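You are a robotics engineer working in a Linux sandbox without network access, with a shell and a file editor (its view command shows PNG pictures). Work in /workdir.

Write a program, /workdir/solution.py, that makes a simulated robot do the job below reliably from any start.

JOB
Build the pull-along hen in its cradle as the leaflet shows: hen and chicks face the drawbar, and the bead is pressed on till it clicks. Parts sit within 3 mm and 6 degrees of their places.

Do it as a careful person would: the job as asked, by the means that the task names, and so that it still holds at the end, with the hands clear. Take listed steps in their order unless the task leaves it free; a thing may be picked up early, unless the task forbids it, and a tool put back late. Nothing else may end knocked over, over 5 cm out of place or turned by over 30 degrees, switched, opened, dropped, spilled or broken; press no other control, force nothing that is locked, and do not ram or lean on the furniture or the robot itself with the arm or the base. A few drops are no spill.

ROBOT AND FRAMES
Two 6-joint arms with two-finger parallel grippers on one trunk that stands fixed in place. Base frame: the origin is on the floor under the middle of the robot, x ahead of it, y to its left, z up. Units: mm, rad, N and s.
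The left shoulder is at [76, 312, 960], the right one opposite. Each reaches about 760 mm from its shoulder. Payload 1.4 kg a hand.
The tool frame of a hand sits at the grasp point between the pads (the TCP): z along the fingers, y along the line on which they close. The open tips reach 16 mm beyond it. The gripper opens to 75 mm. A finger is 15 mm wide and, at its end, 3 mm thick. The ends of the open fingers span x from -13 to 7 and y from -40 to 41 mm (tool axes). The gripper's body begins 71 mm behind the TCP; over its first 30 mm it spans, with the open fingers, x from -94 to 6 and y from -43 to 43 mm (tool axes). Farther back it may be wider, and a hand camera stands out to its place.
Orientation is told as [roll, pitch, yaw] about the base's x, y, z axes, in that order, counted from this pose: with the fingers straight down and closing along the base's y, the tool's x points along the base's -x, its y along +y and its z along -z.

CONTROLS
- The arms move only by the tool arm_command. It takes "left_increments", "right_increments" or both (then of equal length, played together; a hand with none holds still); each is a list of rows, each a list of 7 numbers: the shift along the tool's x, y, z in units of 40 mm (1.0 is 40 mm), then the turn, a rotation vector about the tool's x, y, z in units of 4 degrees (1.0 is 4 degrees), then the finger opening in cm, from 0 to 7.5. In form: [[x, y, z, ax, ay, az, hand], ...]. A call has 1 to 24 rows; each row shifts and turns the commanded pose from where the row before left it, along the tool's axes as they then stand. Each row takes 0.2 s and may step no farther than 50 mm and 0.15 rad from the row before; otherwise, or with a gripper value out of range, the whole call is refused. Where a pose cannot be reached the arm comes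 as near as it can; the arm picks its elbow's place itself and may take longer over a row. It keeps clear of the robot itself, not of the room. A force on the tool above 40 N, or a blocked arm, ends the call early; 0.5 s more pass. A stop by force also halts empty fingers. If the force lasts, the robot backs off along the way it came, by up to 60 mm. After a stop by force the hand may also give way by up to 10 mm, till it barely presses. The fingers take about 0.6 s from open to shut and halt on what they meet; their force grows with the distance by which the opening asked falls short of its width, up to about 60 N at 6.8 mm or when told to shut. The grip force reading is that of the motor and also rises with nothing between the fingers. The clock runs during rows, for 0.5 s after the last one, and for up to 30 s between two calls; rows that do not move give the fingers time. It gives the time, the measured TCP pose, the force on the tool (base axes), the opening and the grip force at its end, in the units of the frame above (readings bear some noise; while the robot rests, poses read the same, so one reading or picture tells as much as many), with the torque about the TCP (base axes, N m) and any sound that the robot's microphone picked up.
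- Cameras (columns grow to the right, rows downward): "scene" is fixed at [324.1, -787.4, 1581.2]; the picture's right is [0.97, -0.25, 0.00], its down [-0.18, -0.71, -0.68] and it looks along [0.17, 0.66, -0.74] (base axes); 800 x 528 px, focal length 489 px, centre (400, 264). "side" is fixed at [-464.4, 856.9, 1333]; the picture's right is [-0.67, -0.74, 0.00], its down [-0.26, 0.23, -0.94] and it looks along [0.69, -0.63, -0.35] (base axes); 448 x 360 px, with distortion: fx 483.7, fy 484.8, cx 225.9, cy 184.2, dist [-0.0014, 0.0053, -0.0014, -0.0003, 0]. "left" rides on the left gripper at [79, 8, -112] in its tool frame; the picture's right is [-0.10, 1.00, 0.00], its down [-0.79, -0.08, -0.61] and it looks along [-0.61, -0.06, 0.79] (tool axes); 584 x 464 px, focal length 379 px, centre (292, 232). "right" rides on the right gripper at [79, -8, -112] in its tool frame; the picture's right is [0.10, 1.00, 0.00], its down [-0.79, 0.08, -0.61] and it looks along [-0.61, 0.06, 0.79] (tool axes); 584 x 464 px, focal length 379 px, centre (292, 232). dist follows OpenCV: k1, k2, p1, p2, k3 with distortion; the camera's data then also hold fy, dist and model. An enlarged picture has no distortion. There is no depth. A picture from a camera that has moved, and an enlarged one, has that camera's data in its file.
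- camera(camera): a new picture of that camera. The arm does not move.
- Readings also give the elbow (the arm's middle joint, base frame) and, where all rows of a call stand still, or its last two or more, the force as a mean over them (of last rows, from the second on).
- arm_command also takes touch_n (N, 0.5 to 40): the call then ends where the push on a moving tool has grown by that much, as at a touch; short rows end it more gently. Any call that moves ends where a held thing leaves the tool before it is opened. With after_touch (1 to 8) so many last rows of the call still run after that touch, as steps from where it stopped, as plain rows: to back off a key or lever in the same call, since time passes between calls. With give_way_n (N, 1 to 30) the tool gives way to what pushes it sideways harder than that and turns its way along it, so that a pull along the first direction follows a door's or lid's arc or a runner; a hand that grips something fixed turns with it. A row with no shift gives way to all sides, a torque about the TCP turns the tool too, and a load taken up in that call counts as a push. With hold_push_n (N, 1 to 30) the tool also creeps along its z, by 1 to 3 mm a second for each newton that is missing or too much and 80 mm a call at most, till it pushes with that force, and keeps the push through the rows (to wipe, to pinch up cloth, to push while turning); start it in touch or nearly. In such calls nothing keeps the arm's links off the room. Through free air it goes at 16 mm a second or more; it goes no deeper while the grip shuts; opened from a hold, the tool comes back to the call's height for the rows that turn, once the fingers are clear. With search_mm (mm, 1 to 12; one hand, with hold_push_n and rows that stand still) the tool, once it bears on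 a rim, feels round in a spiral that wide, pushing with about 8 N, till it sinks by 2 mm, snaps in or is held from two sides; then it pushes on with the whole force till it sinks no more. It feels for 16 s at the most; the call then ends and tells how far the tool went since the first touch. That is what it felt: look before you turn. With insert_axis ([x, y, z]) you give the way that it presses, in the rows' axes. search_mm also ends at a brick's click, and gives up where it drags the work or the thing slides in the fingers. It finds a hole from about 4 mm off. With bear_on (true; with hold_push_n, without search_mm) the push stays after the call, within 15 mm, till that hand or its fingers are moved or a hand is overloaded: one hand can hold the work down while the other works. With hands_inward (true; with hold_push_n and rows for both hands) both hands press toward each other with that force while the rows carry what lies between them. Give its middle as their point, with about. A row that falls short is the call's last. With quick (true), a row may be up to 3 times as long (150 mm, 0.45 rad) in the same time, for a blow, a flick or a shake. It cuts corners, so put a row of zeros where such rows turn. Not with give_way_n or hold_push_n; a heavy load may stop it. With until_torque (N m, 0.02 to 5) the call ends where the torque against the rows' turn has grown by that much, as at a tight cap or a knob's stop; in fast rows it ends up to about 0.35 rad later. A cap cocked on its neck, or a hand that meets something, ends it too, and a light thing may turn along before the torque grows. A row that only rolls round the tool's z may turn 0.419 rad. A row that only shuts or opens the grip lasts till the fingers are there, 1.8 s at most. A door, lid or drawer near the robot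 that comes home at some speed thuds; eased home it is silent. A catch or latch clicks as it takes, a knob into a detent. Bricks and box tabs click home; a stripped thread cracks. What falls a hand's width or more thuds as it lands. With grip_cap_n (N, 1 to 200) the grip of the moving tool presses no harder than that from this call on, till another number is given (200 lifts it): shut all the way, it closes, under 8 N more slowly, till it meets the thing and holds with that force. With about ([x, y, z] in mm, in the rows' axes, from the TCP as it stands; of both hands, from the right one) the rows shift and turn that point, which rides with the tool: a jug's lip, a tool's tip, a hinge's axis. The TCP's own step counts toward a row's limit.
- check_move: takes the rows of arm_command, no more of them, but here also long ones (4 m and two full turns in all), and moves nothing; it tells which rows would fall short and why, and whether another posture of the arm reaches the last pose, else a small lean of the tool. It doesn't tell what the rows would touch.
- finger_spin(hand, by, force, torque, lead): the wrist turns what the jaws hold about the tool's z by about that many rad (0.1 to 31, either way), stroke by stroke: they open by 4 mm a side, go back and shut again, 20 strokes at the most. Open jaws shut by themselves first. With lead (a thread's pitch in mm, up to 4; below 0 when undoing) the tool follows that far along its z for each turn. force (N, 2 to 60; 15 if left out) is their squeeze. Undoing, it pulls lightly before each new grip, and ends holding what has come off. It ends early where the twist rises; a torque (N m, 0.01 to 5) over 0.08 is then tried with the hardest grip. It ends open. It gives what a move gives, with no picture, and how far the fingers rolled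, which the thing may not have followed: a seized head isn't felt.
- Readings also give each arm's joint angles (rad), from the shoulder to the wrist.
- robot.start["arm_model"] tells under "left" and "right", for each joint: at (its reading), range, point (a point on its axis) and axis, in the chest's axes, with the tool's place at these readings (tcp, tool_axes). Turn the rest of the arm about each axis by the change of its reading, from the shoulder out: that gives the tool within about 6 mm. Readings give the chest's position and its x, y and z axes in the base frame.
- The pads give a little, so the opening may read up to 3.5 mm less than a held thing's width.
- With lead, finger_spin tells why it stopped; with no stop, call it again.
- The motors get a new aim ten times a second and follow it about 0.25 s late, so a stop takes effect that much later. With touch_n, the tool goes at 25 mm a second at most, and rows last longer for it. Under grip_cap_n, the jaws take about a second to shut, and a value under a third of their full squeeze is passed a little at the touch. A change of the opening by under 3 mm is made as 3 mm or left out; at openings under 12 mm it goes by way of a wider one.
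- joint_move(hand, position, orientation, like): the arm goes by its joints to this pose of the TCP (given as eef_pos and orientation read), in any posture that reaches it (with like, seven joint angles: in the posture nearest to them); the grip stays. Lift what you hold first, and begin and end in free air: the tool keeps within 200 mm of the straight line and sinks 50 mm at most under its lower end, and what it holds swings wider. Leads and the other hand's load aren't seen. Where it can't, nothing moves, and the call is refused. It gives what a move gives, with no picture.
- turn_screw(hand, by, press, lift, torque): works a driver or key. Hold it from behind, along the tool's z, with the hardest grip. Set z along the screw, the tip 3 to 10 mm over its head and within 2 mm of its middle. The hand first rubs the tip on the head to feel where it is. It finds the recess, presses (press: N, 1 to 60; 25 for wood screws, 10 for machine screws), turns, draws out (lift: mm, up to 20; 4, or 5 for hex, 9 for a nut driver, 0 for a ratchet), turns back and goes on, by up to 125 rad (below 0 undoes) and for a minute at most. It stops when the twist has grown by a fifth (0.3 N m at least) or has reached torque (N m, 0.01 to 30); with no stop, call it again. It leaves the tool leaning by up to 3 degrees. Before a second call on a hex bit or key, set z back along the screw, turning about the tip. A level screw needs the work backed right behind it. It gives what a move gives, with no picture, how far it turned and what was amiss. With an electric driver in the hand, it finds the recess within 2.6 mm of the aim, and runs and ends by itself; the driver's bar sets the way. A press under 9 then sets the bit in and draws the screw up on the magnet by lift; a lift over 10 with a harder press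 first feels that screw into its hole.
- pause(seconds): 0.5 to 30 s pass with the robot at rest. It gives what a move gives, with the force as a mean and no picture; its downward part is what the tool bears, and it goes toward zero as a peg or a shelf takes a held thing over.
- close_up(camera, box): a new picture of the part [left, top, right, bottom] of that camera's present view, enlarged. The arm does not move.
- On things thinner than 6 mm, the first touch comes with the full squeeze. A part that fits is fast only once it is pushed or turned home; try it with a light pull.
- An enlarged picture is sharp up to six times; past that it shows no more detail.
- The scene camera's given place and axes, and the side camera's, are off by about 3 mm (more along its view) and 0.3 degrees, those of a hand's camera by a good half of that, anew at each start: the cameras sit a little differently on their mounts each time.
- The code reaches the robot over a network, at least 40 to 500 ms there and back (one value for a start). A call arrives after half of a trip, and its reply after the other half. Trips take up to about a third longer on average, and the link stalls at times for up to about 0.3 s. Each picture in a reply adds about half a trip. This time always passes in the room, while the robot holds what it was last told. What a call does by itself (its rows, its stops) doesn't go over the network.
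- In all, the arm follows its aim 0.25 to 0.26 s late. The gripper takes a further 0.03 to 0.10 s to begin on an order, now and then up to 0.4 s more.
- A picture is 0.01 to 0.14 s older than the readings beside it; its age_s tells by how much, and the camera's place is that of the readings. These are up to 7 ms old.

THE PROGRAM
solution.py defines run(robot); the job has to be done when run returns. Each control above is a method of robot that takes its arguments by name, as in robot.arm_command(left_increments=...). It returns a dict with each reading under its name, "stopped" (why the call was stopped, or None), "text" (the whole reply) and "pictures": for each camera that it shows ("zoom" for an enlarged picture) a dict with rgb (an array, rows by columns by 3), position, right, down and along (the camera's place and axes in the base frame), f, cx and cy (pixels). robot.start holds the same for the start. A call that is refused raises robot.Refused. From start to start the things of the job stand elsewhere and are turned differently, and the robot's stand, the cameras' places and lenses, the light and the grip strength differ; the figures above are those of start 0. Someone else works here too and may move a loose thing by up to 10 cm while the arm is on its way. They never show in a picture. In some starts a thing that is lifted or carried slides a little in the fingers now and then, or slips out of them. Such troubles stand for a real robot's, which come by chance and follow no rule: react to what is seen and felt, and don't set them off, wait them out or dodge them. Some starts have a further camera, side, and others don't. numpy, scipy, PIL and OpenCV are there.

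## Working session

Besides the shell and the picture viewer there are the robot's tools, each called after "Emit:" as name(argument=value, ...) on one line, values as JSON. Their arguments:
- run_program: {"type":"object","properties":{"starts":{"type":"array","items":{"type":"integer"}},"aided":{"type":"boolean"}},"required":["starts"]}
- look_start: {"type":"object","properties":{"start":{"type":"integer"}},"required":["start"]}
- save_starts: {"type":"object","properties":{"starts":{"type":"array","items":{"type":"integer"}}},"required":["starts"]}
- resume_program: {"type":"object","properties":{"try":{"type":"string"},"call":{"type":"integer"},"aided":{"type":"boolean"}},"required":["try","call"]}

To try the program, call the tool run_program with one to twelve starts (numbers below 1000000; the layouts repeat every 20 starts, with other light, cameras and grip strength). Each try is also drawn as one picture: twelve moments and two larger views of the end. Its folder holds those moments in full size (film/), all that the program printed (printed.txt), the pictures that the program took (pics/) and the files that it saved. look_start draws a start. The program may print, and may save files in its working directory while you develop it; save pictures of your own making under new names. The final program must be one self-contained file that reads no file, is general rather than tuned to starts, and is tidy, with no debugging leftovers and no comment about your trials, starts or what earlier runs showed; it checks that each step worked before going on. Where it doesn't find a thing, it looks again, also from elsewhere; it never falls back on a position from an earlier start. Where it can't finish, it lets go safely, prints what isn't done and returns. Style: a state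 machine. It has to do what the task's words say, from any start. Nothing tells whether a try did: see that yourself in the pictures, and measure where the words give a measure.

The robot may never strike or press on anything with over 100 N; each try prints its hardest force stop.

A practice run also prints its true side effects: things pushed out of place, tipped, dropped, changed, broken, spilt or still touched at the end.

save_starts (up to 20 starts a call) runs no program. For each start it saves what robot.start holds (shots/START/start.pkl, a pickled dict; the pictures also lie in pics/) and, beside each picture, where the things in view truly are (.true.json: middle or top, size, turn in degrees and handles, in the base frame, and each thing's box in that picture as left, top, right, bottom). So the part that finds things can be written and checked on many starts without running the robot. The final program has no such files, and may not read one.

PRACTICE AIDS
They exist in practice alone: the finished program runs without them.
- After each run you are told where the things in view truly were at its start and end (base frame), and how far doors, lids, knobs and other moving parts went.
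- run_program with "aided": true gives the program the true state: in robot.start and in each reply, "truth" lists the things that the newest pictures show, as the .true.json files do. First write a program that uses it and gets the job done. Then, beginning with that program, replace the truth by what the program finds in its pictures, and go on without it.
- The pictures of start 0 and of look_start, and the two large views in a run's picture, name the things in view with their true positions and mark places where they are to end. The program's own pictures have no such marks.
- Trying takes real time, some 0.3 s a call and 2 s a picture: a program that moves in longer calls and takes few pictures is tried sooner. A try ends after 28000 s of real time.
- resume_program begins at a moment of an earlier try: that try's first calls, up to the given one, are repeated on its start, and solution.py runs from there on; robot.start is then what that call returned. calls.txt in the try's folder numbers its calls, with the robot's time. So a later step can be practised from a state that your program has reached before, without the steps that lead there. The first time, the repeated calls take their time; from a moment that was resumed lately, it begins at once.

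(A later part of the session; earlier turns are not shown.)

```bash
cd /workdir; sed -n 350,408p src/m_job.py; cat src/d_parts.py; ls; ls runs 2>/dev/null | tail -20
```

```text
        """Moves a tray a little by the part in the fingers."""
        arm, tray = self.move.arm, self.part.parent
        self.dragged.add(tray)
        start = arm.pose
        for share in np.linspace(0.1, 1, 10):
            arm.go(between(start, self.move.drag @ start, share), pace=5)
        arm.pressing = True
        arm.relax()
        done, at = arm.pose @ inv(start), self.part.pose[:3, 3]
        level = frame(place(done, at) * [1, 1, 0], turn(Z, yaw_of(done))) @ frame(at * [-1, -1, 0])
        tray.put(None, level @ tray.pose, on_table(4, 2))
        arm.spread_to(arm.gap + PAD_GIVE + TAKING_PLAY)
        arm.escape = -BACK_OFF * arm.pose[:3, 2]
        arm.get_clear()
        self.sight()
        return State.CHOOSE

    def slide(self):
        """Pushes a fallen part that cannot be gripped to a better place."""
        cell, part = self.cell, self.part
        self.count_handling()
        arm, pose, stroke, shift = best_slide(cell, part)
        self.move, self.attempt, planned = Move(arm=arm), (arm, pose), part.pose
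        park(cell, arm.other)
        set_opening(cell, arm, PUSHING_GAP)
        travel(cell, arm, shifted(pose, 28 * Z))
        self.sight()
        arm.escape, self.suspect = 30 * Z - 6 * unit(stroke), part
        pose = shifted(pose, (place(part.pose, part.shape.middle) - place(planned, part.shape.middle)) * [1, 1, 0])
        arm.settle(shifted(pose, 8 * Z), (2, 2, 2), fingertip(pose), np.eye(3))
        arm.settle(pose, (2, 2, 1), fingertip(pose), np.eye(3))
        part.put(None, shifted(part.pose, shift), STILL)
        arm.go(shifted(pose, stroke), pace=6)
        arm.get_clear()
        return State.SEARCH

    def route(self):
        """Chooses the next move by how the part lies in the hand."""
        self.held.holder.other.get_clear()
        self.part, self.move = self.best_move([self.held])
        if self.part is None or self.setbacks[self.seat] >= MOST_SETBACKS:
            self.setbacks[self.seat] += 1
            return State.PUT_DOWN
        return State.APPROACH if self.move.grip is None else State.REACH

    def approach(self):
        """Brings the part before its seat, with the other hand's camera watching."""
        cell, arm = self.cell, self.move.arm
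        fitting = self.fitting = Fitting(cell, self.part, self.move)
        self.attempt = arm, fitting.aim(fitting.stop)
        travel(cell, arm, fitting.aim(fitting.hover), short=20)
        own = unit(cell.cameras[arm.side].pose[:3, 3] - fitting.mouth)
        fitting.observed = post_observer(cell, arm.other, fitting.mouth, [self.part, fitting.seat.host],
                                         [own, fitting.seat.out + 0.5 * own],
                                         work=[fitting.aim(fitting.hover), fitting.aim(fitting.stop)])
        fitting.watch()
        if fitting.slid:
            return State.ROUTE
        travel(cell, arm, fitting.aim(fitting.hover))


# ---------------------------------------------------------------- the things and the robot, as shapes
# Upright parts are outlined in their y (front) and z (up), and drawn out along x.

AXLES, AXLE_HEIGHT, PIN_HOLE = (107.9, -107.9), -10.8, 61.9
POST, HEN_SLOT, CHICK_SLOTS = 154.9, 65.9, (-50.0, -99.0, -148.0)
PEGS, PEG_HEIGHT, HEN_FLANK = (17.8, -8.2), 46.2, 10.4
COMB_SOCKET, FEATHER_SOCKETS = (39.9, 122.0), {"teal": (-9.1, 78.1), "orange": (-27.1, 78.1), "blue": (-45.1, 78.1)}
BAR_THICKNESS, PIN_LENGTH = 9.9, 35.0

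HEN_BREAST = [(27.3, 0), (26.2, 10.3), (40.1, 18.5), (51.9, 33.4), (57.8, 52.5), (57.8, 71.7), (55.8, 88.5),
              (59.8, 98.9), (58.9, 113.3), (52.9, 122)]
HEN_NECK = [(26.8, 122), (21.9, 110.2), (18.8, 95.2), (11.8, 83.2), (1.7, 78.1)]
HEN_RUMP = [(-59.1, 78.1), (-58.3, 52.8), (-52.3, 33.3), (-40.3, 18.1), (-26.3, 10.3), (-28.2, 0)]
WING = [(25.9, -9.1), (27, 4.6), (20.5, 15.5), (6.5, 18.9), (-12.7, 13.3), (-30.4, 13.2), (-21.9, -8.9),
        (-9.9, -17.9), (15.9, -18)]
CHICK = [(9.7, 0), (17.2, 6.2), (18.5, 16.3), (15.7, 24.2), (18, 33.8), (18.6, 37.7), (14.4, 44.4), (6.7, 46.5),
         (-0.3, 43), (-3.3, 35.6), (-2.3, 26.7), (-11.3, 23.8), (-21.3, 27), (-19.2, 16.5), (-17.5, 8.5), (-12.2, 0)]
COMB = [(13.6, 0), (19.2, 9.5), (17.3, 15.4), (12.3, 16.4), (7.2, 12.5), (5.3, 20.4), (0.3, 23.4), (-4.6, 20.4),
        (-6.7, 12.6), (-11.6, 16.5), (-16.6, 15.4), (-18.6, 9.4), (-13.4, 0)]
FEATHERS = {
    "teal": [(7.5, 0), (6.7, 15.2), (8.3, 31.3), (8.1, 41.5), (4.2, 51.6), (-2.9, 60.5), (-6.7, 60), (-11.2, 49.6),
             (-12.7, 39.4), (-10.7, 28.1), (-8, 17.1), (-7.3, 9.1), (-8, 0)],
    "orange": [(7.8, 0), (5.2, 16.8), (3.4, 32), (-0.6, 43), (-8.3, 51.5), (-19.4, 56.7), (-22.6, 54.4),
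               (-22.2, 44.3), (-19.7, 34.3), (-13.8, 23.7), (-9.9, 16.1), (-8, 9.5), (-7.8, 0)],
    "blue": [(7.3, 0), (3.7, 12.6), (-0.2, 23.4), (-3.9, 30.6), (-10.8, 38.1), (-21.1, 41.5), (-32.3, 39.5),
             (-33.7, 36), (-29.5, 28.7), (-24.4, 22.5), (-13.8, 14.6), (-9.5, 8.1), (-8.6, 0)],
}
# From the fingertip back: z, the span along x, and the inner and the outer face.
FINGER = np.array([
    (16, -3.9, 6.7, 0, 2.8), (11, -8.6, 6.7, 0, 3.6), (6, -13.1, 6.7, 0, 4.6), (-5, -23.2, 6.7, 0.5, 6.3),
    (-15, -32.1, 6.7, 1.1, 9.1), (-25, -41, 6.7, 1.8, 13.5), (-35, -51.6, 6.7, 2.4, 17.6),
    (-45, -68, 6.7, 2.9, 21.8), (-50, -86.7, 6.7, 3.3, 23.8), (-58, -94, 6.7, 3.7, 27)])
# Each limb's radius and length.
LIMBS = {"upper arm": (46, 264), "elbow": (46, 60), "forearm": (40, 245), "wrist": (44, 74), "wrist motor": (36, 48)}


def tenon(width, depth):
    half = width / 2
    return [(-half, 0), (-half, 1.8 - depth), (1.5 - half, -depth), (half - 1.5, -depth), (half, 1.8 - depth), (half, 0)]


def socket(y, z, width):
    half = width / 2
    return [(y + half + 1, z), (y + half, z - 1), (y + half, z - 15), (y - half, z - 15), (y - half, z - 1),
            (y - half - 1, z)]


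def add_studs(shape, y, z, radius, root, tip, chamfer, count):
    """A round stud on either side of a shape."""
    profile = [(radius, root), (radius, tip - chamfer), (radius - chamfer, tip)]
    for side in (profile, [(r, -x) for r, x in profile[::-1]]):
        shape.turned("beech", side, count, at=frame([0, y, z]) @ UPRIGHT)


def upright(paint, outline, half, bevel=0.0, shape=None, **how):
    return (shape or Shape()).slab(paint, outline, -half, half, bevel, at=UPRIGHT, **how)


def chassis_shape():
    slots = [oblong(0, HEN_SLOT, 13.3, 42.6)] + [oblong(0, y, 14.6, 18.5) for y in CHICK_SLOTS]
    shape = Shape().slab("green", oblong(0, 0, 58, 349.8), -21.9, 0, 1, [(slot, 0.9) for slot in slots])
    for y in AXLES:
        add_studs(shape, y, AXLE_HEIGHT, 8.1, 29, 73.1, 1.8, 20)
    shape.slab("beech", oblong(0, POST, 10.1, 10.1), 0, 9.7)
    return shape.turned("beech", [(4, 9.7), (4, 19), (3, 20)], 16, at=frame([0, POST, 0]))


def cradle_shape():
    shape = Shape().slab("cradle", oblong(0, 0, 62.6, 389), -57.2, -48.4)
    for y in (174.3, -174.3):
        shape.slab("cradle", oblong(0, y, 38.6, 25.1), -48.4, -14.4)
    for y in (24, -62):
        shape.slab("cradle", oblong(0, y, 76, 16), -48.4, -10, plain=True)
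    return shape


def hen_shape():
    shape, outline = Shape(), HEN_BREAST + HEN_NECK + HEN_RUMP
    for low, high in ((5.3, HEN_FLANK), (-HEN_FLANK, -5.3)):
        shape.slab("birch", outline, low, high, 0.8, at=UPRIGHT)
    sockets = [point for at in FEATHER_SOCKETS.values() for point in socket(*at, 10.7)]
    upright("beech", HEN_BREAST + socket(*COMB_SOCKET, 12.7) + HEN_NECK + sockets + HEN_RUMP, 5.3, shape=shape)
    upright("beech", tenon(41.5, 16), 6.2, shape=shape, plain=True)
    for y in PEGS:
        add_studs(shape, y, PEG_HEIGHT, 3.5, HEN_FLANK, 25, 1.2, 16)
    upright("dark", circle(45.2, 104.9, 2.9, 12), HEN_FLANK + 0.1, shape=shape)
    upright("yellow", [(59, 112.5), (72.7, 105.3), (59.8, 99.7)], 4, shape=shape)
    return upright("red", [(59.6, 98.7), (63.3, 97.5), (66.5, 89.6), (61.9, 84.4), (56.2, 88.1)], 3, shape=shape)


def chick_shape():
    shape = upright("yellow", CHICK + tenon(18, 15.4), 7, 1)
    upright("dark", circle(10.6, 37.2, 1.6, 10), 7.1, shape=shape)
    return upright("orange", [(18.1, 38.2), (24.9, 34.9), (18, 32.4)], 3, shape=shape)


def wheel_shape():
    half = [(8.6, 10.8), (9.8, 12), (14, 12), (14, 7), (25.9, 7), (27.9, 5)]
    paints = ["beech"] * 3 + ["red"] * 5 + ["beech"] * 4
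    return Shape().turned(paints, [(r, -x) for r, x in half] + half[::-1], 32, at=UPRIGHT, tube=True)


def bar_shape():
    half = [(13.9, -15.6), (12, 41.9), (10.3, 48.1), (5.9, 52.5)]
    return Shape().slab("walnut", half + [(0, 54.1)] + [(-x, y) for x, y in half[::-1]], 0, BAR_THICKNESS, 0.6,
                        [(oblong(0, 0, 11, 11), 0.2), (circle(0, 42.2, 4.1, 16), 0.6)])


def finger_shape(side):
    sections = [(wound([(back, side * inner), (front, side * inner), (front, side * outer), (back, side * outer)], 1), z)
                for z, back, front, inner, outer in FINGER[::-1]]
    return Shape().loft("dark", sections[:5], plain=True).loft("dark", sections[4:])


def limb_shape(radius, length):
    profile = [(0.6 * radius, -radius), (radius, -0.4 * radius), (radius, length + 0.4 * radius),
               (0.6 * radius, length + radius)]
    return Shape().turned("dark", profile, 8, plain=True)


SHAPES = {name: shape.done() for name, shape in {
    "chassis": chassis_shape(), "cradle": cradle_shape(), "hen": hen_shape(), "chick": chick_shape(),
    "wheel": wheel_shape(), "bar": bar_shape(),
    "tray1": Shape().slab("board", oblong(-5.3, -47, 200, 190), 0, 16.8),
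    "tray2": Shape().slab("board", oblong(-109.2, -6.5, 270.4, 210), 0, 21.9),
    "pin": Shape().turned("walnut", [(2.2, 0), (2.95, 0.8), (2.95, 21), (6.5, 21), (6.5, 33), (4.5, PIN_LENGTH)]),
    "bead": Shape().turned(["dark", "beech"] + ["bead"] * 8,
                           [(4, 18), (4, 0.4), (5.1, 0.4), (8.3, 0.4), (10.1, 4), (11.1, 8.2), (11.1, 12.2),
                            (10.3, 15.8), (8.8, 18.7), (6.8, 20.7)], 24),
    "wing": upright("walnut", WING, 4.9, 1, holes=[(circle(y, 0, 4.2, 16), 1) for y in (12.9, -12.9)]),
    "comb": upright("red", COMB + tenon(11.9, 11.1), 4.9, 0.6),
    **{name: upright(name, outline + tenon(9.8, 14.3), 4.9, 0.6) for name, outline in FEATHERS.items()},
    "one finger": finger_shape(1), "other finger": finger_shape(-1),
    "palm": Shape().slab("dark", oblong(-44, 0, 100, 100), -101, -59, plain=True),
    "motor": Shape().turned("dark", [(38, -205), (38, -100)], 8, at=frame([-44, 0, 0]), plain=True),
    "lens": Shape().slab("dark", oblong(81, 0, 22, 40), -124, -100, plain=True)
                   .slab("dark", oblong(30, 0, 80, 26), -124, -104, plain=True),
    **{name: limb_shape(*size) for name, size in LIMBS.items()},
}.items()}


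def hand_bodies(T, gap):
    """The shapes of a hand, each with its pose."""
    return [(SHAPES["one finger"], T @ frame(gap / 2 * Y)), (SHAPES["other finger"], T @ frame(-gap / 2 * Y)),
            *((SHAPES[name], T) for name in ("palm", "motor", "lens"))]


def arm_bodies(arm):
    return hand_bodies(arm.pose, arm.gap) + [(SHAPES[name], frame(start, tool_axes(end - start, X + 2 * Y + 3 * Z)))
                                             for name, (start, end) in zip(LIMBS, arm.chain.limbs(arm.q))]
build.sh
dev
mont.py
params.pkl
pics
runs
shots
solution.py
src
start0
065_start140
065_start141
065_start142
065_start143
065_start144
065_start145
065_start146
065_start147
066_start148
066_start149
066_start150
066_start151
066_start152
066_start153
066_start154
066_start155
066_start156
066_start157
066_start158
066_start159
```

```bash
cd /workdir; cat src/g_arm.py src/f_belief.py; cat dev/v; cat dev/b; cat dev/res
```

```text
# ---------------------------------------------------------------- moving

ARM_FOOT = np.array([60.0, 300.0, 0.0])
MID_POSTURE = np.array([0.3, 0.7, 1.2, 0.9, 1.57, 0.0])
PARKED = np.array([-0.6, 0.08, 1.68, 1.38, 1.58, -0.6])
JOINT_ZERO_SIGMA = np.array([1.0, 1.0, 1.0, 2.5, 2.5, 3.0]) * DEGREE
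JOINT_WANDER = np.array([0.04, 0.03, 0.03, 0.05, 0.07, 0.06]) * DEGREE
JOINT_SAG = np.array([0.0, 1.05, 0.5, -0.5, 0.0, 0.0]) * DEGREE
JOINT_PLAY = 0.125 * DEGREE
JOINT_FRICTION = np.array([0.05, 0.27, 0.18, 0.34, 0.27, 0.25]) * DEGREE
JOINT_STIFFNESS = np.array([420e3, 420e3, 420e3, 14e3, 11.5e3, 10e3])
LINK_GIVE, FLEX_DOUBT = np.array([0.05, 0.05, 0.03, 0.3, 0.5, 0.5]) * DEGREE / 1000, spread(0.1, 0.07)
FOOT_TILT, WRIST_SAG = -1.75 * DEGREE, 0.85 * DEGREE
ROW_UNITS = np.array([40, 40, 40, 4 * DEGREE, 4 * DEGREE, 4 * DEGREE])
WIDE_OPEN, BLOCKED = 75.0, 10.0


class Setback(Exception):
    """A step did not go as planned."""


class Impasse(Setback):
    """A step cannot be done as planned, however often it is tried."""


class Arm:
    """One arm. Its poses are where the tool truly is: the readings, less the errors learnt so far."""

    def __init__(self, robot, belief, side):
        self.robot, self.belief, self.side = robot, belief, side
        foot = robot.start["chest position"] + ARM_FOOT * [1, 1 if side == "left" else -1, 1]
        self.chain = Chain(side, np.round(foot))
        self.index = belief.add(np.r_[JOINT_WANDER, JOINT_ZERO_SIGMA, np.full(12, 0.35 * DEGREE),
                                      spread(4, 0.3), spread(1.5, 0.25), spread(1.5, 0.25)])
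        self.flex = belief.add(np.zeros(6))
        self.q, self.play, self.other = None, 0.0, None
        self.pressing, self.escape, self.mishaps = False, None, []
        self.heard, self.idle_force = "", 6.0
        self.note(robot.start)
        self.opening, self.aim = min(self.gap, WIDE_OPEN), self.read

    def note(self, reply):
        axes = Rotation.from_euler("xyz", reply[self.side + "_orientation"]).as_matrix() @ HAND_DOWN
        self.read = frame(reply[self.side + "_eef_pos"], axes)
        self.gap, self.force = reply[self.side + "_finger_gap"], np.linalg.norm(reply[self.side + "_ft_force"])
        q = self.chain.solve(self.read)[0]
        if self.q is not None:
            self.play = np.clip(self.play + q[0] - self.q[0], -JOINT_PLAY, JOINT_PLAY)
            keep = np.exp(-np.abs(q - self.q).max() / 0.15)
            self.belief.fade(self.index[:6], keep, JOINT_WANDER * np.sqrt(1 - keep ** 2))
        self.q = q

    def _model(self, q, play):
        """The true tool frame as seen from the read one, and its twist for each error."""
        x = self.belief.x[self.index]
        _, axes, read = self.chain.joints(q)
        waves = np.array([np.ones(6), np.ones(6), np.sin(q) - np.sin(MID_POSTURE),
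                          np.cos(q) - np.cos(MID_POSTURE)])
        bent = q + JOINT_SAG + (x[:24].reshape(4, 6) * waves).sum(0)
        bent[0] -= play
        bent[4] += WRIST_SAG * (read[1, 2] * -axes[4, 0] + read[0, 2] * axes[4, 1])
        points, axes, T = self.chain.joints(bent)
        screws = np.c_[np.cross(points, axes), axes].T
        mounts = [frame(points[0])] + [frame(points[k], tool_axes(points[k] - points[k - 1], axes[1]))
                                       for k in (2, 4)]
        columns = np.hstack([screws * wave for wave in waves] + [twists(M) for M in mounts])
        twist = columns[:, 24:] @ x[24:] + columns[:, 28] * FOOT_TILT
        true = frame(T[:3, 3] + twist[:3] + np.cross(twist[3:], T[:3, 3]), rot(twist[3:]) @ T[:3, :3])
        return inv(read) @ true, columns

    @property
    def pose(self):
        return nudged(self.read @ self._model(self.q, self.play)[0], self.belief.x[self.flex])

    def rows(self):
        rows = np.zeros((6, len(self.belief.x)))
        rows[:, self.index], rows[:, self.flex] = self._model(self.q, self.play)[1], twists(self.pose)
        return rows

    def pose_at(self, q):
        return self.chain.tool(q) @ self._model(q, 0.0)[0]

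    def reading_for(self, T, play=0.0, rounds=3):
        read = T
        for _ in range(rounds):
            read = T @ inv(self._model(self.chain.solve(read)[0], play)[0])
        return read

    def solve(self, T):
        """Joint readings for a true pose, and the room left to the arm's limits."""
        return self.chain.solve(self.reading_for(T, rounds=2))

    def reach(self, tools):
        """The same, more roughly, for many poses at once."""
        x = self.belief.x[self.index]
        foot = frame(self.chain.foot)
        lean = nudged(foot, x[24:30] + [0, 0, 0, 0, FOOT_TILT, 0]) @ inv(foot)
        return self.chain.solve(inv(lean) @ tools, x[6:12] + JOINT_SAG)

    def _send(self, steps, **options):
        rows = [[*(step / ROW_UNITS), self.opening / 10] for step in steps]
        reply = self.robot.arm_command(**{self.side + "_increments": rows}, **options)
        self.note(reply)
        self.other.note(reply)
        self.heard += reply["text"]
        if reply["stopped"] or "would meet" in reply["text"]:
            self.aim, self.pressing = self.read, False
            self._bend(np.zeros(6), 2.0)
            raise Setback(f"the {self.side} arm was stopped: {reply['stopped'] or 'too near the robot'}")

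    def _bend(self, torque, doubt):
        """The links bend under the joints' torque, which the readings do not show."""
        self.belief.fade(self.flex, 0, FLEX_DOUBT * doubt)
        self.belief.x[self.flex] = offset(self.chain.tool(self.q), self.chain.tool(self.q - torque * LINK_GIVE))

    def drive(self, readings, pace=30.0, pressing=False):
        """Moves through poses given as readings, by at most pace mm a row, and comes to rest.

        Each joint is led by its friction. The next move makes up for a share of what this one
        misses, unless the tool is pressing.
        """
        postures = self.chain.solve(np.array(readings))[0]
        leads = np.diff(postures, axis=0, prepend=[self.q]).clip(-JOINT_FRICTION, JOINT_FRICTION)
        here, steps = self.aim, []
        for goal in map(self.chain.tool, postures + leads):
            distance, angle = apart(here, goal)
            count = int(max(1, np.ceil(max(distance / pace, angle / min(8.0, pace / 4 + 0.5)))))
            way = [between(here, goal, k / count) for k in range(count + 1)]
            steps += [offset(a, b) for a, b in zip(way, way[1:])]
            here = goal
        share = 0.0 if pressing else np.interp(apart(self.aim, here)[0], (10, 100), (0.35, 0.7))
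        steps += [np.zeros(6)]
        for first in range(0, len(steps), 24):
            self._send(steps[first:first + 24])
        self.aim = nudged(here, share * offset(self.chain.tool(postures[-1]), self.read))
        self.pressing = pressing
        self._bend(np.zeros(6), 3.0 * pressing)

    def go(self, *poses, **how):
        """Moves in straight lines, taking up the play of the first joint."""
        headings = np.diff([self.q[0] - self.play] + [self.solve(T)[0][0] for T in poses])
        plays = np.clip(2 * headings, -JOINT_PLAY, JOINT_PLAY)
        self.drive([self.reading_for(T, play) for T, play in zip(poses, plays)], **how)

    def miss(self, T, point=(0, 0, 0)):
        """How far a point on the tool is from where it would be at T."""
        return place(self.pose, point) - place(T, point)

    def settle(self, T, within, point=(0, 0, 0), axes=None):
        """Goes to a pose until it lands near enough along some axes, asking less each time."""
        axes = T[:3, :3] if axes is None else axes
        for slack in np.linspace(1, 3.5, 10):
            if self.force > self.idle_force + BLOCKED:
                self.pressing = True
                raise Setback(f"the {self.side} hand has met something")
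            if np.linalg.norm(self.miss(T, point) @ axes / within) < slack and apart(self.pose, T)[1] < 1.2 * slack:
                return
            self.go(T, pace=5)
        raise Setback(f"the {self.side} hand does not get to its place")

    def press(self, T, force, point=(0, 0, 0), pace=6.0):
        """Aims beyond a pose by as much as the joints give when a point on the tool exerts a force."""
        q = self.chain.solve(self.reading_for(T, self.play))[0]
        points, axes, read = self.chain.joints(q)
        torque = np.cross(axes, place(read, point) - points) @ force
        self.drive([self.chain.tool(q + torque / JOINT_STIFFNESS + torque * LINK_GIVE)], pace=pace, pressing=True)
        self._bend(torque, 3.0 + np.linalg.norm(force))

    def relax(self):
        """Stops pressing."""
        if self.pressing:
            self.drive([self.reading_for(self.pose, self.play)])

    def get_clear(self):
        """Stops pressing and leaves close quarters by the way noted on entering them."""
        self.relax()
        escape, self.escape = self.escape, None
        if escape is not None:
            self.go(shifted(self.pose, escape), pace=6)

    def spread_to(self, opening):
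        self.opening = float(np.clip(opening, 0, WIDE_OPEN))
        self._send([np.zeros(6)], grip_cap_n=200)

    def shut(self, force):
        self.opening = 0.0
        self._send([np.zeros(6)], grip_cap_n=force)
        self._send([np.zeros(6)] * 2)


# ---------------------------------------------------------------- estimating

class Belief:
    """One Kalman filter over the errors of the arms, the cameras and the things."""

    def __init__(self):
        self.x, self.P, self.first_doubt = np.zeros(0), np.zeros((0, 0)), np.zeros(0)

    def add(self, sigma):
        self.x, self.first_doubt = np.r_[self.x, np.zeros(len(sigma))], np.r_[self.first_doubt, sigma]
        self.P = block_diag(self.P, np.diag(sigma ** 2))
        return np.arange(len(self.x) - len(sigma), len(self.x))

    def fade(self, index, keep, sigma):
        """Keeps a share of what is known of some errors, and adds new doubt: sigmas or a covariance."""
        keep = np.ones(len(index)) * keep
        self.x[index] *= keep
        self.P[index] *= keep[:, None]
        self.P[:, index] *= keep
        self.P[np.ix_(index, index)] += np.diag(sigma ** 2) if sigma.ndim == 1 else sigma

    def learn(self, rows, information, pull, floor):
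        """Takes in a measurement of rows @ x that is never better than floor."""
        damping = np.linalg.inv(np.eye(len(rows)) + information * floor ** 2)
        information, pull = damping @ information, damping @ pull
        across = self.P @ rows.T
        gain = across @ np.linalg.inv(np.eye(len(rows)) + information @ rows @ across)
        self.x += gain @ pull
        self.P -= gain @ information @ across.T
        self.P = (self.P + self.P.T) / 2


class Node:
    """A frame that rides on another, or on the floor, at a roughly known place."""

    def __init__(self, belief, parent, base, sigma):
        self.belief, self.parent, self.base = belief, parent, base
        self.index = belief.add(sigma)

    @property
    def local(self):
        return nudged(self.base, self.belief.x[self.index])

    @property
    def pose(self):
        return self.local if self.parent is None else self.parent.pose @ self.local

    def rows(self):
        """How the frame's twist follows the errors."""
        rows = np.zeros((6, len(self.belief.x))) if self.parent is None else self.parent.rows()
        rows[:, self.index] += twists(self.pose)
        return rows


def relative_rows(node, other, at):
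    """How a frame on one node moves against another node with the errors, along its own axes."""
    return twists(inv(at)) @ (node.rows() - (0 if other is None else other.rows()))


def doubt_between(node, other, at):
    rows = relative_rows(node, other, at)
    return rows @ node.belief.P @ rows.T
#!/usr/bin/env python3
"dev/v RUN a b [f] : log between calls a and b; f = with fits"
import sys,re,glob
L=open(glob.glob(f'/workdir/runs/{sys.argv[1]}*')[0]+'/log.txt').read().split('\n');a,b=int(sys.argv[2]),int(sys.argv[3]);n=0
for l in L:
    m=re.match(r'== (\w+) \[(.*)\] call (\d+) pic (\d+)',l)
    if m: n=int(m[3]);l=f'= {m[1]} {n} p{m[4]}'
    if a<=n<=b and not l.startswith('CHECKP') and (not l.startswith('    #') or sys.argv[4:] and re.search(sys.argv[4],l)):
        l=re.sub(r'(\d\.\d)\d+' if not l.startswith('    #') else r'(?<!sup )(?<!sure )(?<!det )(\d\.\d)\d+',r'\1',l);l=re.sub(r' +',' ',l).replace('[ ','[').replace(' ]',']');l=re.sub(r'-?0\.0?(?=[] ])(?<![1-9]0\.)(?<![1-9]0\.0)','0',l);print(l[:170])
#!/bin/sh
cd /workdir && python3 dev/mk.py dev/base.py dev/$1.py
#!/bin/sh
# dev/res RUN CALL [extra python] : builds a solution.py that resumes from a checkpoint
cd /workdir; cat > dev/_res.py <<EOF
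DEV['stop']=1
def body(robot):
    job=restore(robot,'$1',$2);job.setbacks.clear()
    $3
    job.run(State.CHOOSE)
run=devrun(body)
EOF
dev/b _res
```

```bash
cd /workdir; grep -n "^== \|bar" runs/066_start159/log.txt | grep -n -i "bar\|bead\|INSPECT\|hen" | cut -c1-200 | head -120; ls runs/066_start159
```

```text
2:14:    #5 left bar exp 167 cnt 93 sup 0.56 sure 0.59 det 0.43 d [-0.37 -6.1  -1.58  0.27  0.09  0.35] sd [0.36 0.29 1.29] wide
3:15:    #5 left bar exp 169 cnt 94 sup 0.55 sure 0.60 det 0.41 d [ 0.32 -0.5  -0.37  0.51 -0.23 -0.06] sd [0.37 0.29 1.31] wide
4:16:    #5 left bar exp 163 cnt 163 sup 1.00 sure 1.00 det 0.86 d [-1.42  1.3  -0.59 -0.57 -0.64 -3.99] sd [0.16 0.17 0.6 ] wide
5:42:   found [('cradle', [543.2, -98.9, 796.6], np.float64(0.3)), ('tray1', [551.2, 260.6, 739.9], np.float64(19.1)), ('tray2', [669.1, -390.1, 740.1], np.float64(26.0)), ('bar', [398.5, 282.9, 740.1
107:758:CHECKPOINT 500 drawbar
109:760:   -> drawbar left cost 4.7 grip w 25.3 dir [ 0.27 -0.42 -0.87]
110:761:== reach [drawbar] call 500 pic 162 cpu 78
111:762:    #163 left bar exp 74 cnt 70 sup 1.00 sure 1.00 det 0.76 d [-0.82  0.68  0.02  0.1   0.02 -0.07] sd [0.11 0.1  0.5 ] 
112:763:== grasp [drawbar] call 504 pic 163 cpu 79
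113:765:    #164 left bar exp 111 cnt 116 sup 1.00 sure 1.00 det 0.84 d [-0.75 -0.03 -0.71  0.05  0.06 -0.09] sd [0.07 0.09 0.39] 
114:767:    #165 left bar exp 113 cnt 118 sup 1.00 sure 1.00 det 0.80 d [-0.26  0.23 -0.38 -0.16  0.33 -0.58] sd [0.18 0.07 0.42] 
115:769:== route [drawbar] call 513 pic 165 cpu 79
116:770:   -> drawbar left cost 1.0 put drawbar [0. 0. 0. 0. 0. 0.]
117:771:== approach [drawbar] call 513 pic 165 cpu 79
118:775:    #166 left bar exp 177 cnt 178 sup 0.99 sure 0.99 det 0.86 d [-0.04 -0.12  0.48 -0.51  0.16  0.04] sd [0.08 0.05 0.29] 
119:776:    #167 right bar exp 60 cnt 62 sup 1.00 sure 1.00 det 0.90 d [-0.09 -0.2  -1.19  0.84 -0.3   0.04] sd [0.09 0.46 0.1 ] 
120:778:== line_up [drawbar] call 519 pic 167 cpu 80
121:782:    #168 left bar exp 172 cnt 165 sup 0.96 sure 0.96 det 0.80 d [ 0.01  0.    0.38 -0.13  0.09  0.02] sd [0.07 0.04 0.3 ] 
122:783:    #169 right bar exp 60 cnt 61 sup 1.00 sure 1.00 det 0.97 d [-0.02 -0.02 -0.04  0.08  0.03  0.02] sd [0.07 0.43 0.1 ] 
123:785:== enter [drawbar] call 521 pic 169 cpu 81
124:790:    #170 left bar exp 151 cnt 154 sup 0.98 sure 0.98 det 0.81 d [-0.01  0.01  0.31 -0.2   0.06  0.01] sd [0.08 0.05 0.33] 
125:791:    #171 right bar exp 62 cnt 62 sup 1.00 sure 1.00 det 0.98 d [ 0.17 -0.03 -0.29  0.23  0.01  0.01] sd [0.07 0.43 0.12] 
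126:793:== push [drawbar] call 525 pic 171 cpu 81
127:799:    #172 left bar exp 137 cnt 136 sup 0.99 sure 0.99 det 0.80 d [-0.08 -0.07  0.27 -0.14  0.07 -0.01] sd [0.09 0.06 0.39] 
128:800:    #173 right bar exp 75 cnt 76 sup 1.00 sure 1.00 det 0.98 d [ 0.19 -0.11 -0.32  0.1  -0.05  0.03] sd [0.07 0.44 0.15] 
129:802:== release [drawbar] call 530 pic 173 cpu 81
130:803:== check [drawbar] call 532 pic 173 cpu 81
131:806:    #174 left bar exp 160 cnt 152 sup 0.95 sure 0.95 det 0.79 d [-0.46  0.27  0.75  0.66  0.21  0.02] sd [0.14 0.1  0.29] 
132:807:    #175 right bar exp 93 cnt 91 sup 1.00 sure 1.00 det 0.97 d [ 0.01 -0.27 -0.68 -0.63 -0.35  0.03] sd [0.06 0.39 0.13] 
133:808:   judge drawbar left right GOOD [-0.37  0.07  0.46 -0.03 -0.2   0.01]
134:810:== choose [drawbar] call 534 pic 175 cpu 82
135:812:== reach [bead] call 534 pic 175 cpu 82
136:815:== grasp [bead] call 537 pic 176 cpu 83
137:821:== route [bead] call 546 pic 178 cpu 83
138:823:== approach [bead] call 546 pic 178 cpu 83
139:829:== line_up [bead] call 551 pic 180 cpu 84
140:835:== enter [bead] call 553 pic 182 cpu 84
141:842:== push [bead] call 558 pic 184 cpu 84
142:853:== release [bead] call 565 pic 186 cpu 85
143:854:== check [bead] call 568 pic 186 cpu 85
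144:864:== choose [bead] call 571 pic 189 cpu 85
145:866:== reach [hen] call 571 pic 189 cpu 87
146:869:== grasp [hen] call 575 pic 190 cpu 87
147:880:== route [hen] call 584 pic 192 cpu 88
148:882:== approach [hen] call 584 pic 192 cpu 88
149:884:== recover [hen] call 587 pic 192 cpu 90
150:885:== search [hen] call 589 pic 192 cpu 90
151:905:== choose [hen] call 603 pic 200 cpu 98
152:907:== reach [hen] call 603 pic 200 cpu 102
153:909:== grasp [hen] call 607 pic 201 cpu 103
154:915:== examine [hen] call 616 pic 203 cpu 103
155:923:== route [hen] call 623 pic 209 cpu 109
156:925:== reach [hen] call 623 pic 209 cpu 109
157:928:== grasp [hen] call 632 pic 211 cpu 111
158:936:== route [hen] call 644 pic 215 cpu 111
159:938:== approach [hen] call 644 pic 215 cpu 111
160:945:== line_up [hen] call 650 pic 217 cpu 114
161:952:== enter [hen] call 654 pic 219 cpu 114
162:960:== push [hen] call 658 pic 221 cpu 114
163:968:== release [hen] call 662 pic 223 cpu 115
164:969:== check [hen] call 664 pic 223 cpu 115
165:976:== choose [hen] call 666 pic 225 cpu 115
290:1759:== inspect [] call 1220 pic 410 cpu 230
291:1802:    #426 left bar exp 106 cnt 104 sup 1.00 sure 1.00 det 0.87 d [-0.01 -0.65 -0.25  0.04  0.32 -4.89] sd [0.39 0.12 0.14] 
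292:1803:   judge drawbar left AMISS [-0.39 -0.33  0.25  0.08  0.11 -4.9 ]
293:1849:CHECKPOINT 1252 drawbar
295:1851:== check [drawbar] call 1252 pic 439 cpu 237
296:1854:    #440 left bar exp 105 cnt 105 sup 1.00 sure 1.00 det 0.86 d [-0.06 -0.16 -0.02  0.01  0.03 -0.02] sd [0.36 0.11 0.13] 
297:1855:    #441 right bar exp 50 cnt 49 sup 1.00 sure 1.00 det 0.95 d [-0.1  -0.03 -0.11 -0.09  0.04 -0.19] sd [0.13 0.34 0.09] 
298:1856:   judge drawbar left right AMISS [-0.49 -0.34  0.29  0.08  0.14 -4.99]
299:1858:    #442 side bar exp 17 cnt 17 sup 1.00 sure 1.00 det 1.00 d [ 0.3  -0.04 -0.03  0.02  0.02 -0.06] sd [0.26 0.73 0.25] 
300:1859:   judge drawbar side AMISS [-0.42 -0.31  0.27  0.08  0.15 -4.99]
301:1860:CHECK: the drawbar does not sit well
302:1861:== recover [drawbar] call 1255 pic 442 cpu 237
303:1862:== finish [drawbar] call 1255 pic 442 cpu 237
304:1863:Not done: drawbar
calls.pkl
calls.txt
ck
film
film.png
log.txt
pics
printed.txt
shots.pkl
solution.py
study_0200.png
study_0207.png
```

```bash
cd /workdir; dev/v 066_start159 546 672; grep -h "judge drawbar" runs/06[3-6]*/log.txt | awk '{print}' | cut -c1-100 | head -100 | awk '{print $NF, $(NF-1)}' | tr '\n' ' '
```

```text
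= route 546 p178
 -> bead left cost 1.2 put bead [0 0 0 0 0 -156.]
= approach 546 p178
 watch [-8.8 10.4 18.8 -1.9 0 -4.0] hold [-0.1 0 0.2 -0.1 0.3 0] ch [0.2 0.4 0]
= line_up 551 p180
 watch [0 1.1 15.5 0 0.4 0] hold [-0.2 -0.1 0.5 -0.2 0.6 0] ch [0.3 0.5 0]
= enter 553 p182
 advance F 0 -> [0.4 1.1 4.6 0.2 -0.1 -0.1] read [3.6 -1.6 0.2]
 watch [0 0.4 4.9 0 0 -0.1] hold [-0.2 -0.1 0.7 -0.2 0.7 0] ch [0.3 0.7 0]
= push 558 p184
 advance F 1.5 -> [1.1 1.4 2.2 0.1 -0.6 -0.2] read [4.8 -4.7 4.9]
 advance F 1.5 -> [0.9 1.3 2.2 0 -0.5 -0.2] read [-3.6 2.6 2.7]
 advance F 3 -> [1.4 0.9 1.7 0.1 -0.6 0] read [4.3 -3.1 7.2]
 advance F 5 -> [1.2 0.9 1.8 0.2 -0.3 0] read [4.2 -4.5 9.3]
 SAID heard: snap
 advance F 8 -> [0.9 1.1 0.9 0.2 -0.5 0] read [3.8 -2.8 12.3]
 watch [0.3 0.8 1.7 -0.2 -0.7 0.2] hold [-0.2 -0.1 0.8 -0.2 0.8 0] ch [0.2 0.5 0]
= release 565 p186
= check 568 p186
 judge bead left right None [-0.1 0.2 2.1 -0.6 0.7 -0.1]
 judge bead scene side GOOD [-0.1 0 0.1 -0.5 0.4 0]
= choose 571 p189
 -> hen right cost 2.3 grip w 49.1 dir [0.8 0.1 -0.5]
= reach 571 p189
= grasp 575 p190
 in hand [0 -0.2 0.9 0 1.0 -0.5] gap 48.4 width 49.1
= route 584 p192
 -> hen right cost 0.8 put hen [0 0 0 0 0 0]
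= approach 584 p192
APPROACH: the right arm was stopped: stopped in row 4 (right hand): the held thing left the tool; the commanded pose is now the measured one
= recover 587 p192
= search 589 p192
TRUE STUDY hen [698. -340. 787.] pic 200 -> [720. -335. 764.] up [-0.9 0 -0.2] sure 1.2 rival 0.3 cpu 6
= choose 603 p200
 -> hen right cost 14.2 grip w 41.5 dir [0.5 0.2 -0.7]
= reach 603 p200
= grasp 607 p201
 in hand [1.6 0 0 0.3 0.1 0.5] gap 39.5 width 41.5
= examine 616 p203
TRUE STUDY hen held [715. -334. 783.] pic 207 -> [716. -334. 781.] up [-0.9 0 -0.2] sure 1.3 rival 0.3 moved [1.6 -1.3 1.0 0.3 0 0.1] cpu 6
= route 623 p209
 -> hen left cost 8.0 grip w 20.8 dir [-0.1 -0.9 0.1] MEET
= reach 623 p209
= grasp 632 p211
 in hand [-0.8 0 -0.1 0 0.4 0.1] gap 20.4 width 20.8
= route 644 p215
 -> hen left cost 0.8 put hen [0 0 0 0 0 0]
= approach 644 p215
 watch [-7.8 14.7 34.6 5.4 0.8 1.0] hold [0 4.8 -3.8 4.4 0 0] ch [0 0.5 0]
= line_up 650 p217
 watch [0.3 1.3 18.6 0.4 0.1 0.3] hold [0.1 4.7 -3.9 4.6 0 0.1] ch [0 0.5 0]
= enter 654 p219
 advance F 0 -> [-1.6 -1.6 12.2 -0.7 0.4 0] read [-0.7 0.8 -0.7]
 watch [-0.1 -0.2 13.1 -1.0 0.3 0.5] hold [0.1 4.9 -3.6 4.4 0 0.1] ch [-0.4 0.3 0]
= push 658 p221
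 advance F 1.5 -> [0.9 2.6 7.4 0.1 0 0.2] read [-4.6 0.4 -0.7]
 advance F 1.5 -> [0.1 2.2 0.4 0.4 0 0.3] read [0.9 0.1 0]
 watch [-0.1 0.7 0.5 0.5 0 0.1] hold [0.1 4.8 -3.8 4.6 0 0.1] ch [0.1 0.6 0]
= release 662 p223
= check 664 p223
 judge hen left right GOOD [-0.3 0.3 -0.1 0 -0.1 0.2]
= choose 666 p225
 -> right wing right cost 34.1 grip w 9.8 dir [0.1 -0.2 -0.9]
= reach 666 p225
= grasp 670 p226
 in hand [0.1 -0.1 0.5 -3.0 -0.5 0.4] gap 9.1 width 9.8
0.21] 0.19 -0.01] 0.04 0.23] 0.21 0.02] 0.19 0.53] 0.35 0.62] 0.4 -0.01] -0.1 -0.21] 0.05 0.09] 0.07 0.36] -0.12 -0.44] -0.1 -0.35] 0.16 0.36] -0.08 0.64] 0.15 0.16] -0.03 0.52] 0.14 0.03] 0.15 -0.46] 0.3 0.01] 0.26 0.52] 0.31 ] 0.5 -0.17] -0.05 0.22] 0.17 0.17] 0.17 0.26] -0.09 0.25] 0.17 0.06] 0.06 0.43] 0.11 0.06] 0.06 -0.02] 0.17 -0.16] 0.04 0.18] 0.11 0.03] -0.19 0.22] 0.07 0.12] 0.13 0.49] 0.25 0.08] -0.22 0.67] 0.21 ] -0.2 0.23] 0.16 0.26] 0.3 0.39] 0.08 ] 0.2 0.61] 0.19 -0.02] -0.05 0.22] 0.13 0.02] -0.1 0.55] 0.08 0.19] -0.03 0.32] 0.16 0.31] 0.05 0.53] 0.19 0.26] -0.31 -0.09] -0.19 0.42] 0.16 0.03] -0.12 0.24] 0.14 0.28] 0.02 0.66] 0.25 0.04] 0.19 -0.38] 0.23 -0.12] 0.05 0.29] 0.13 0.17] 0.12 ] 0.3 0.07] -0.25 1.07] 0.11 ] -0.1 ] 0.4 0.57] 0.25 0.03] -0.09 0.55] 0.3 0.01] -0.2 ] -4.9 -4.99] 0.14 -4.99] 0.15 
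```

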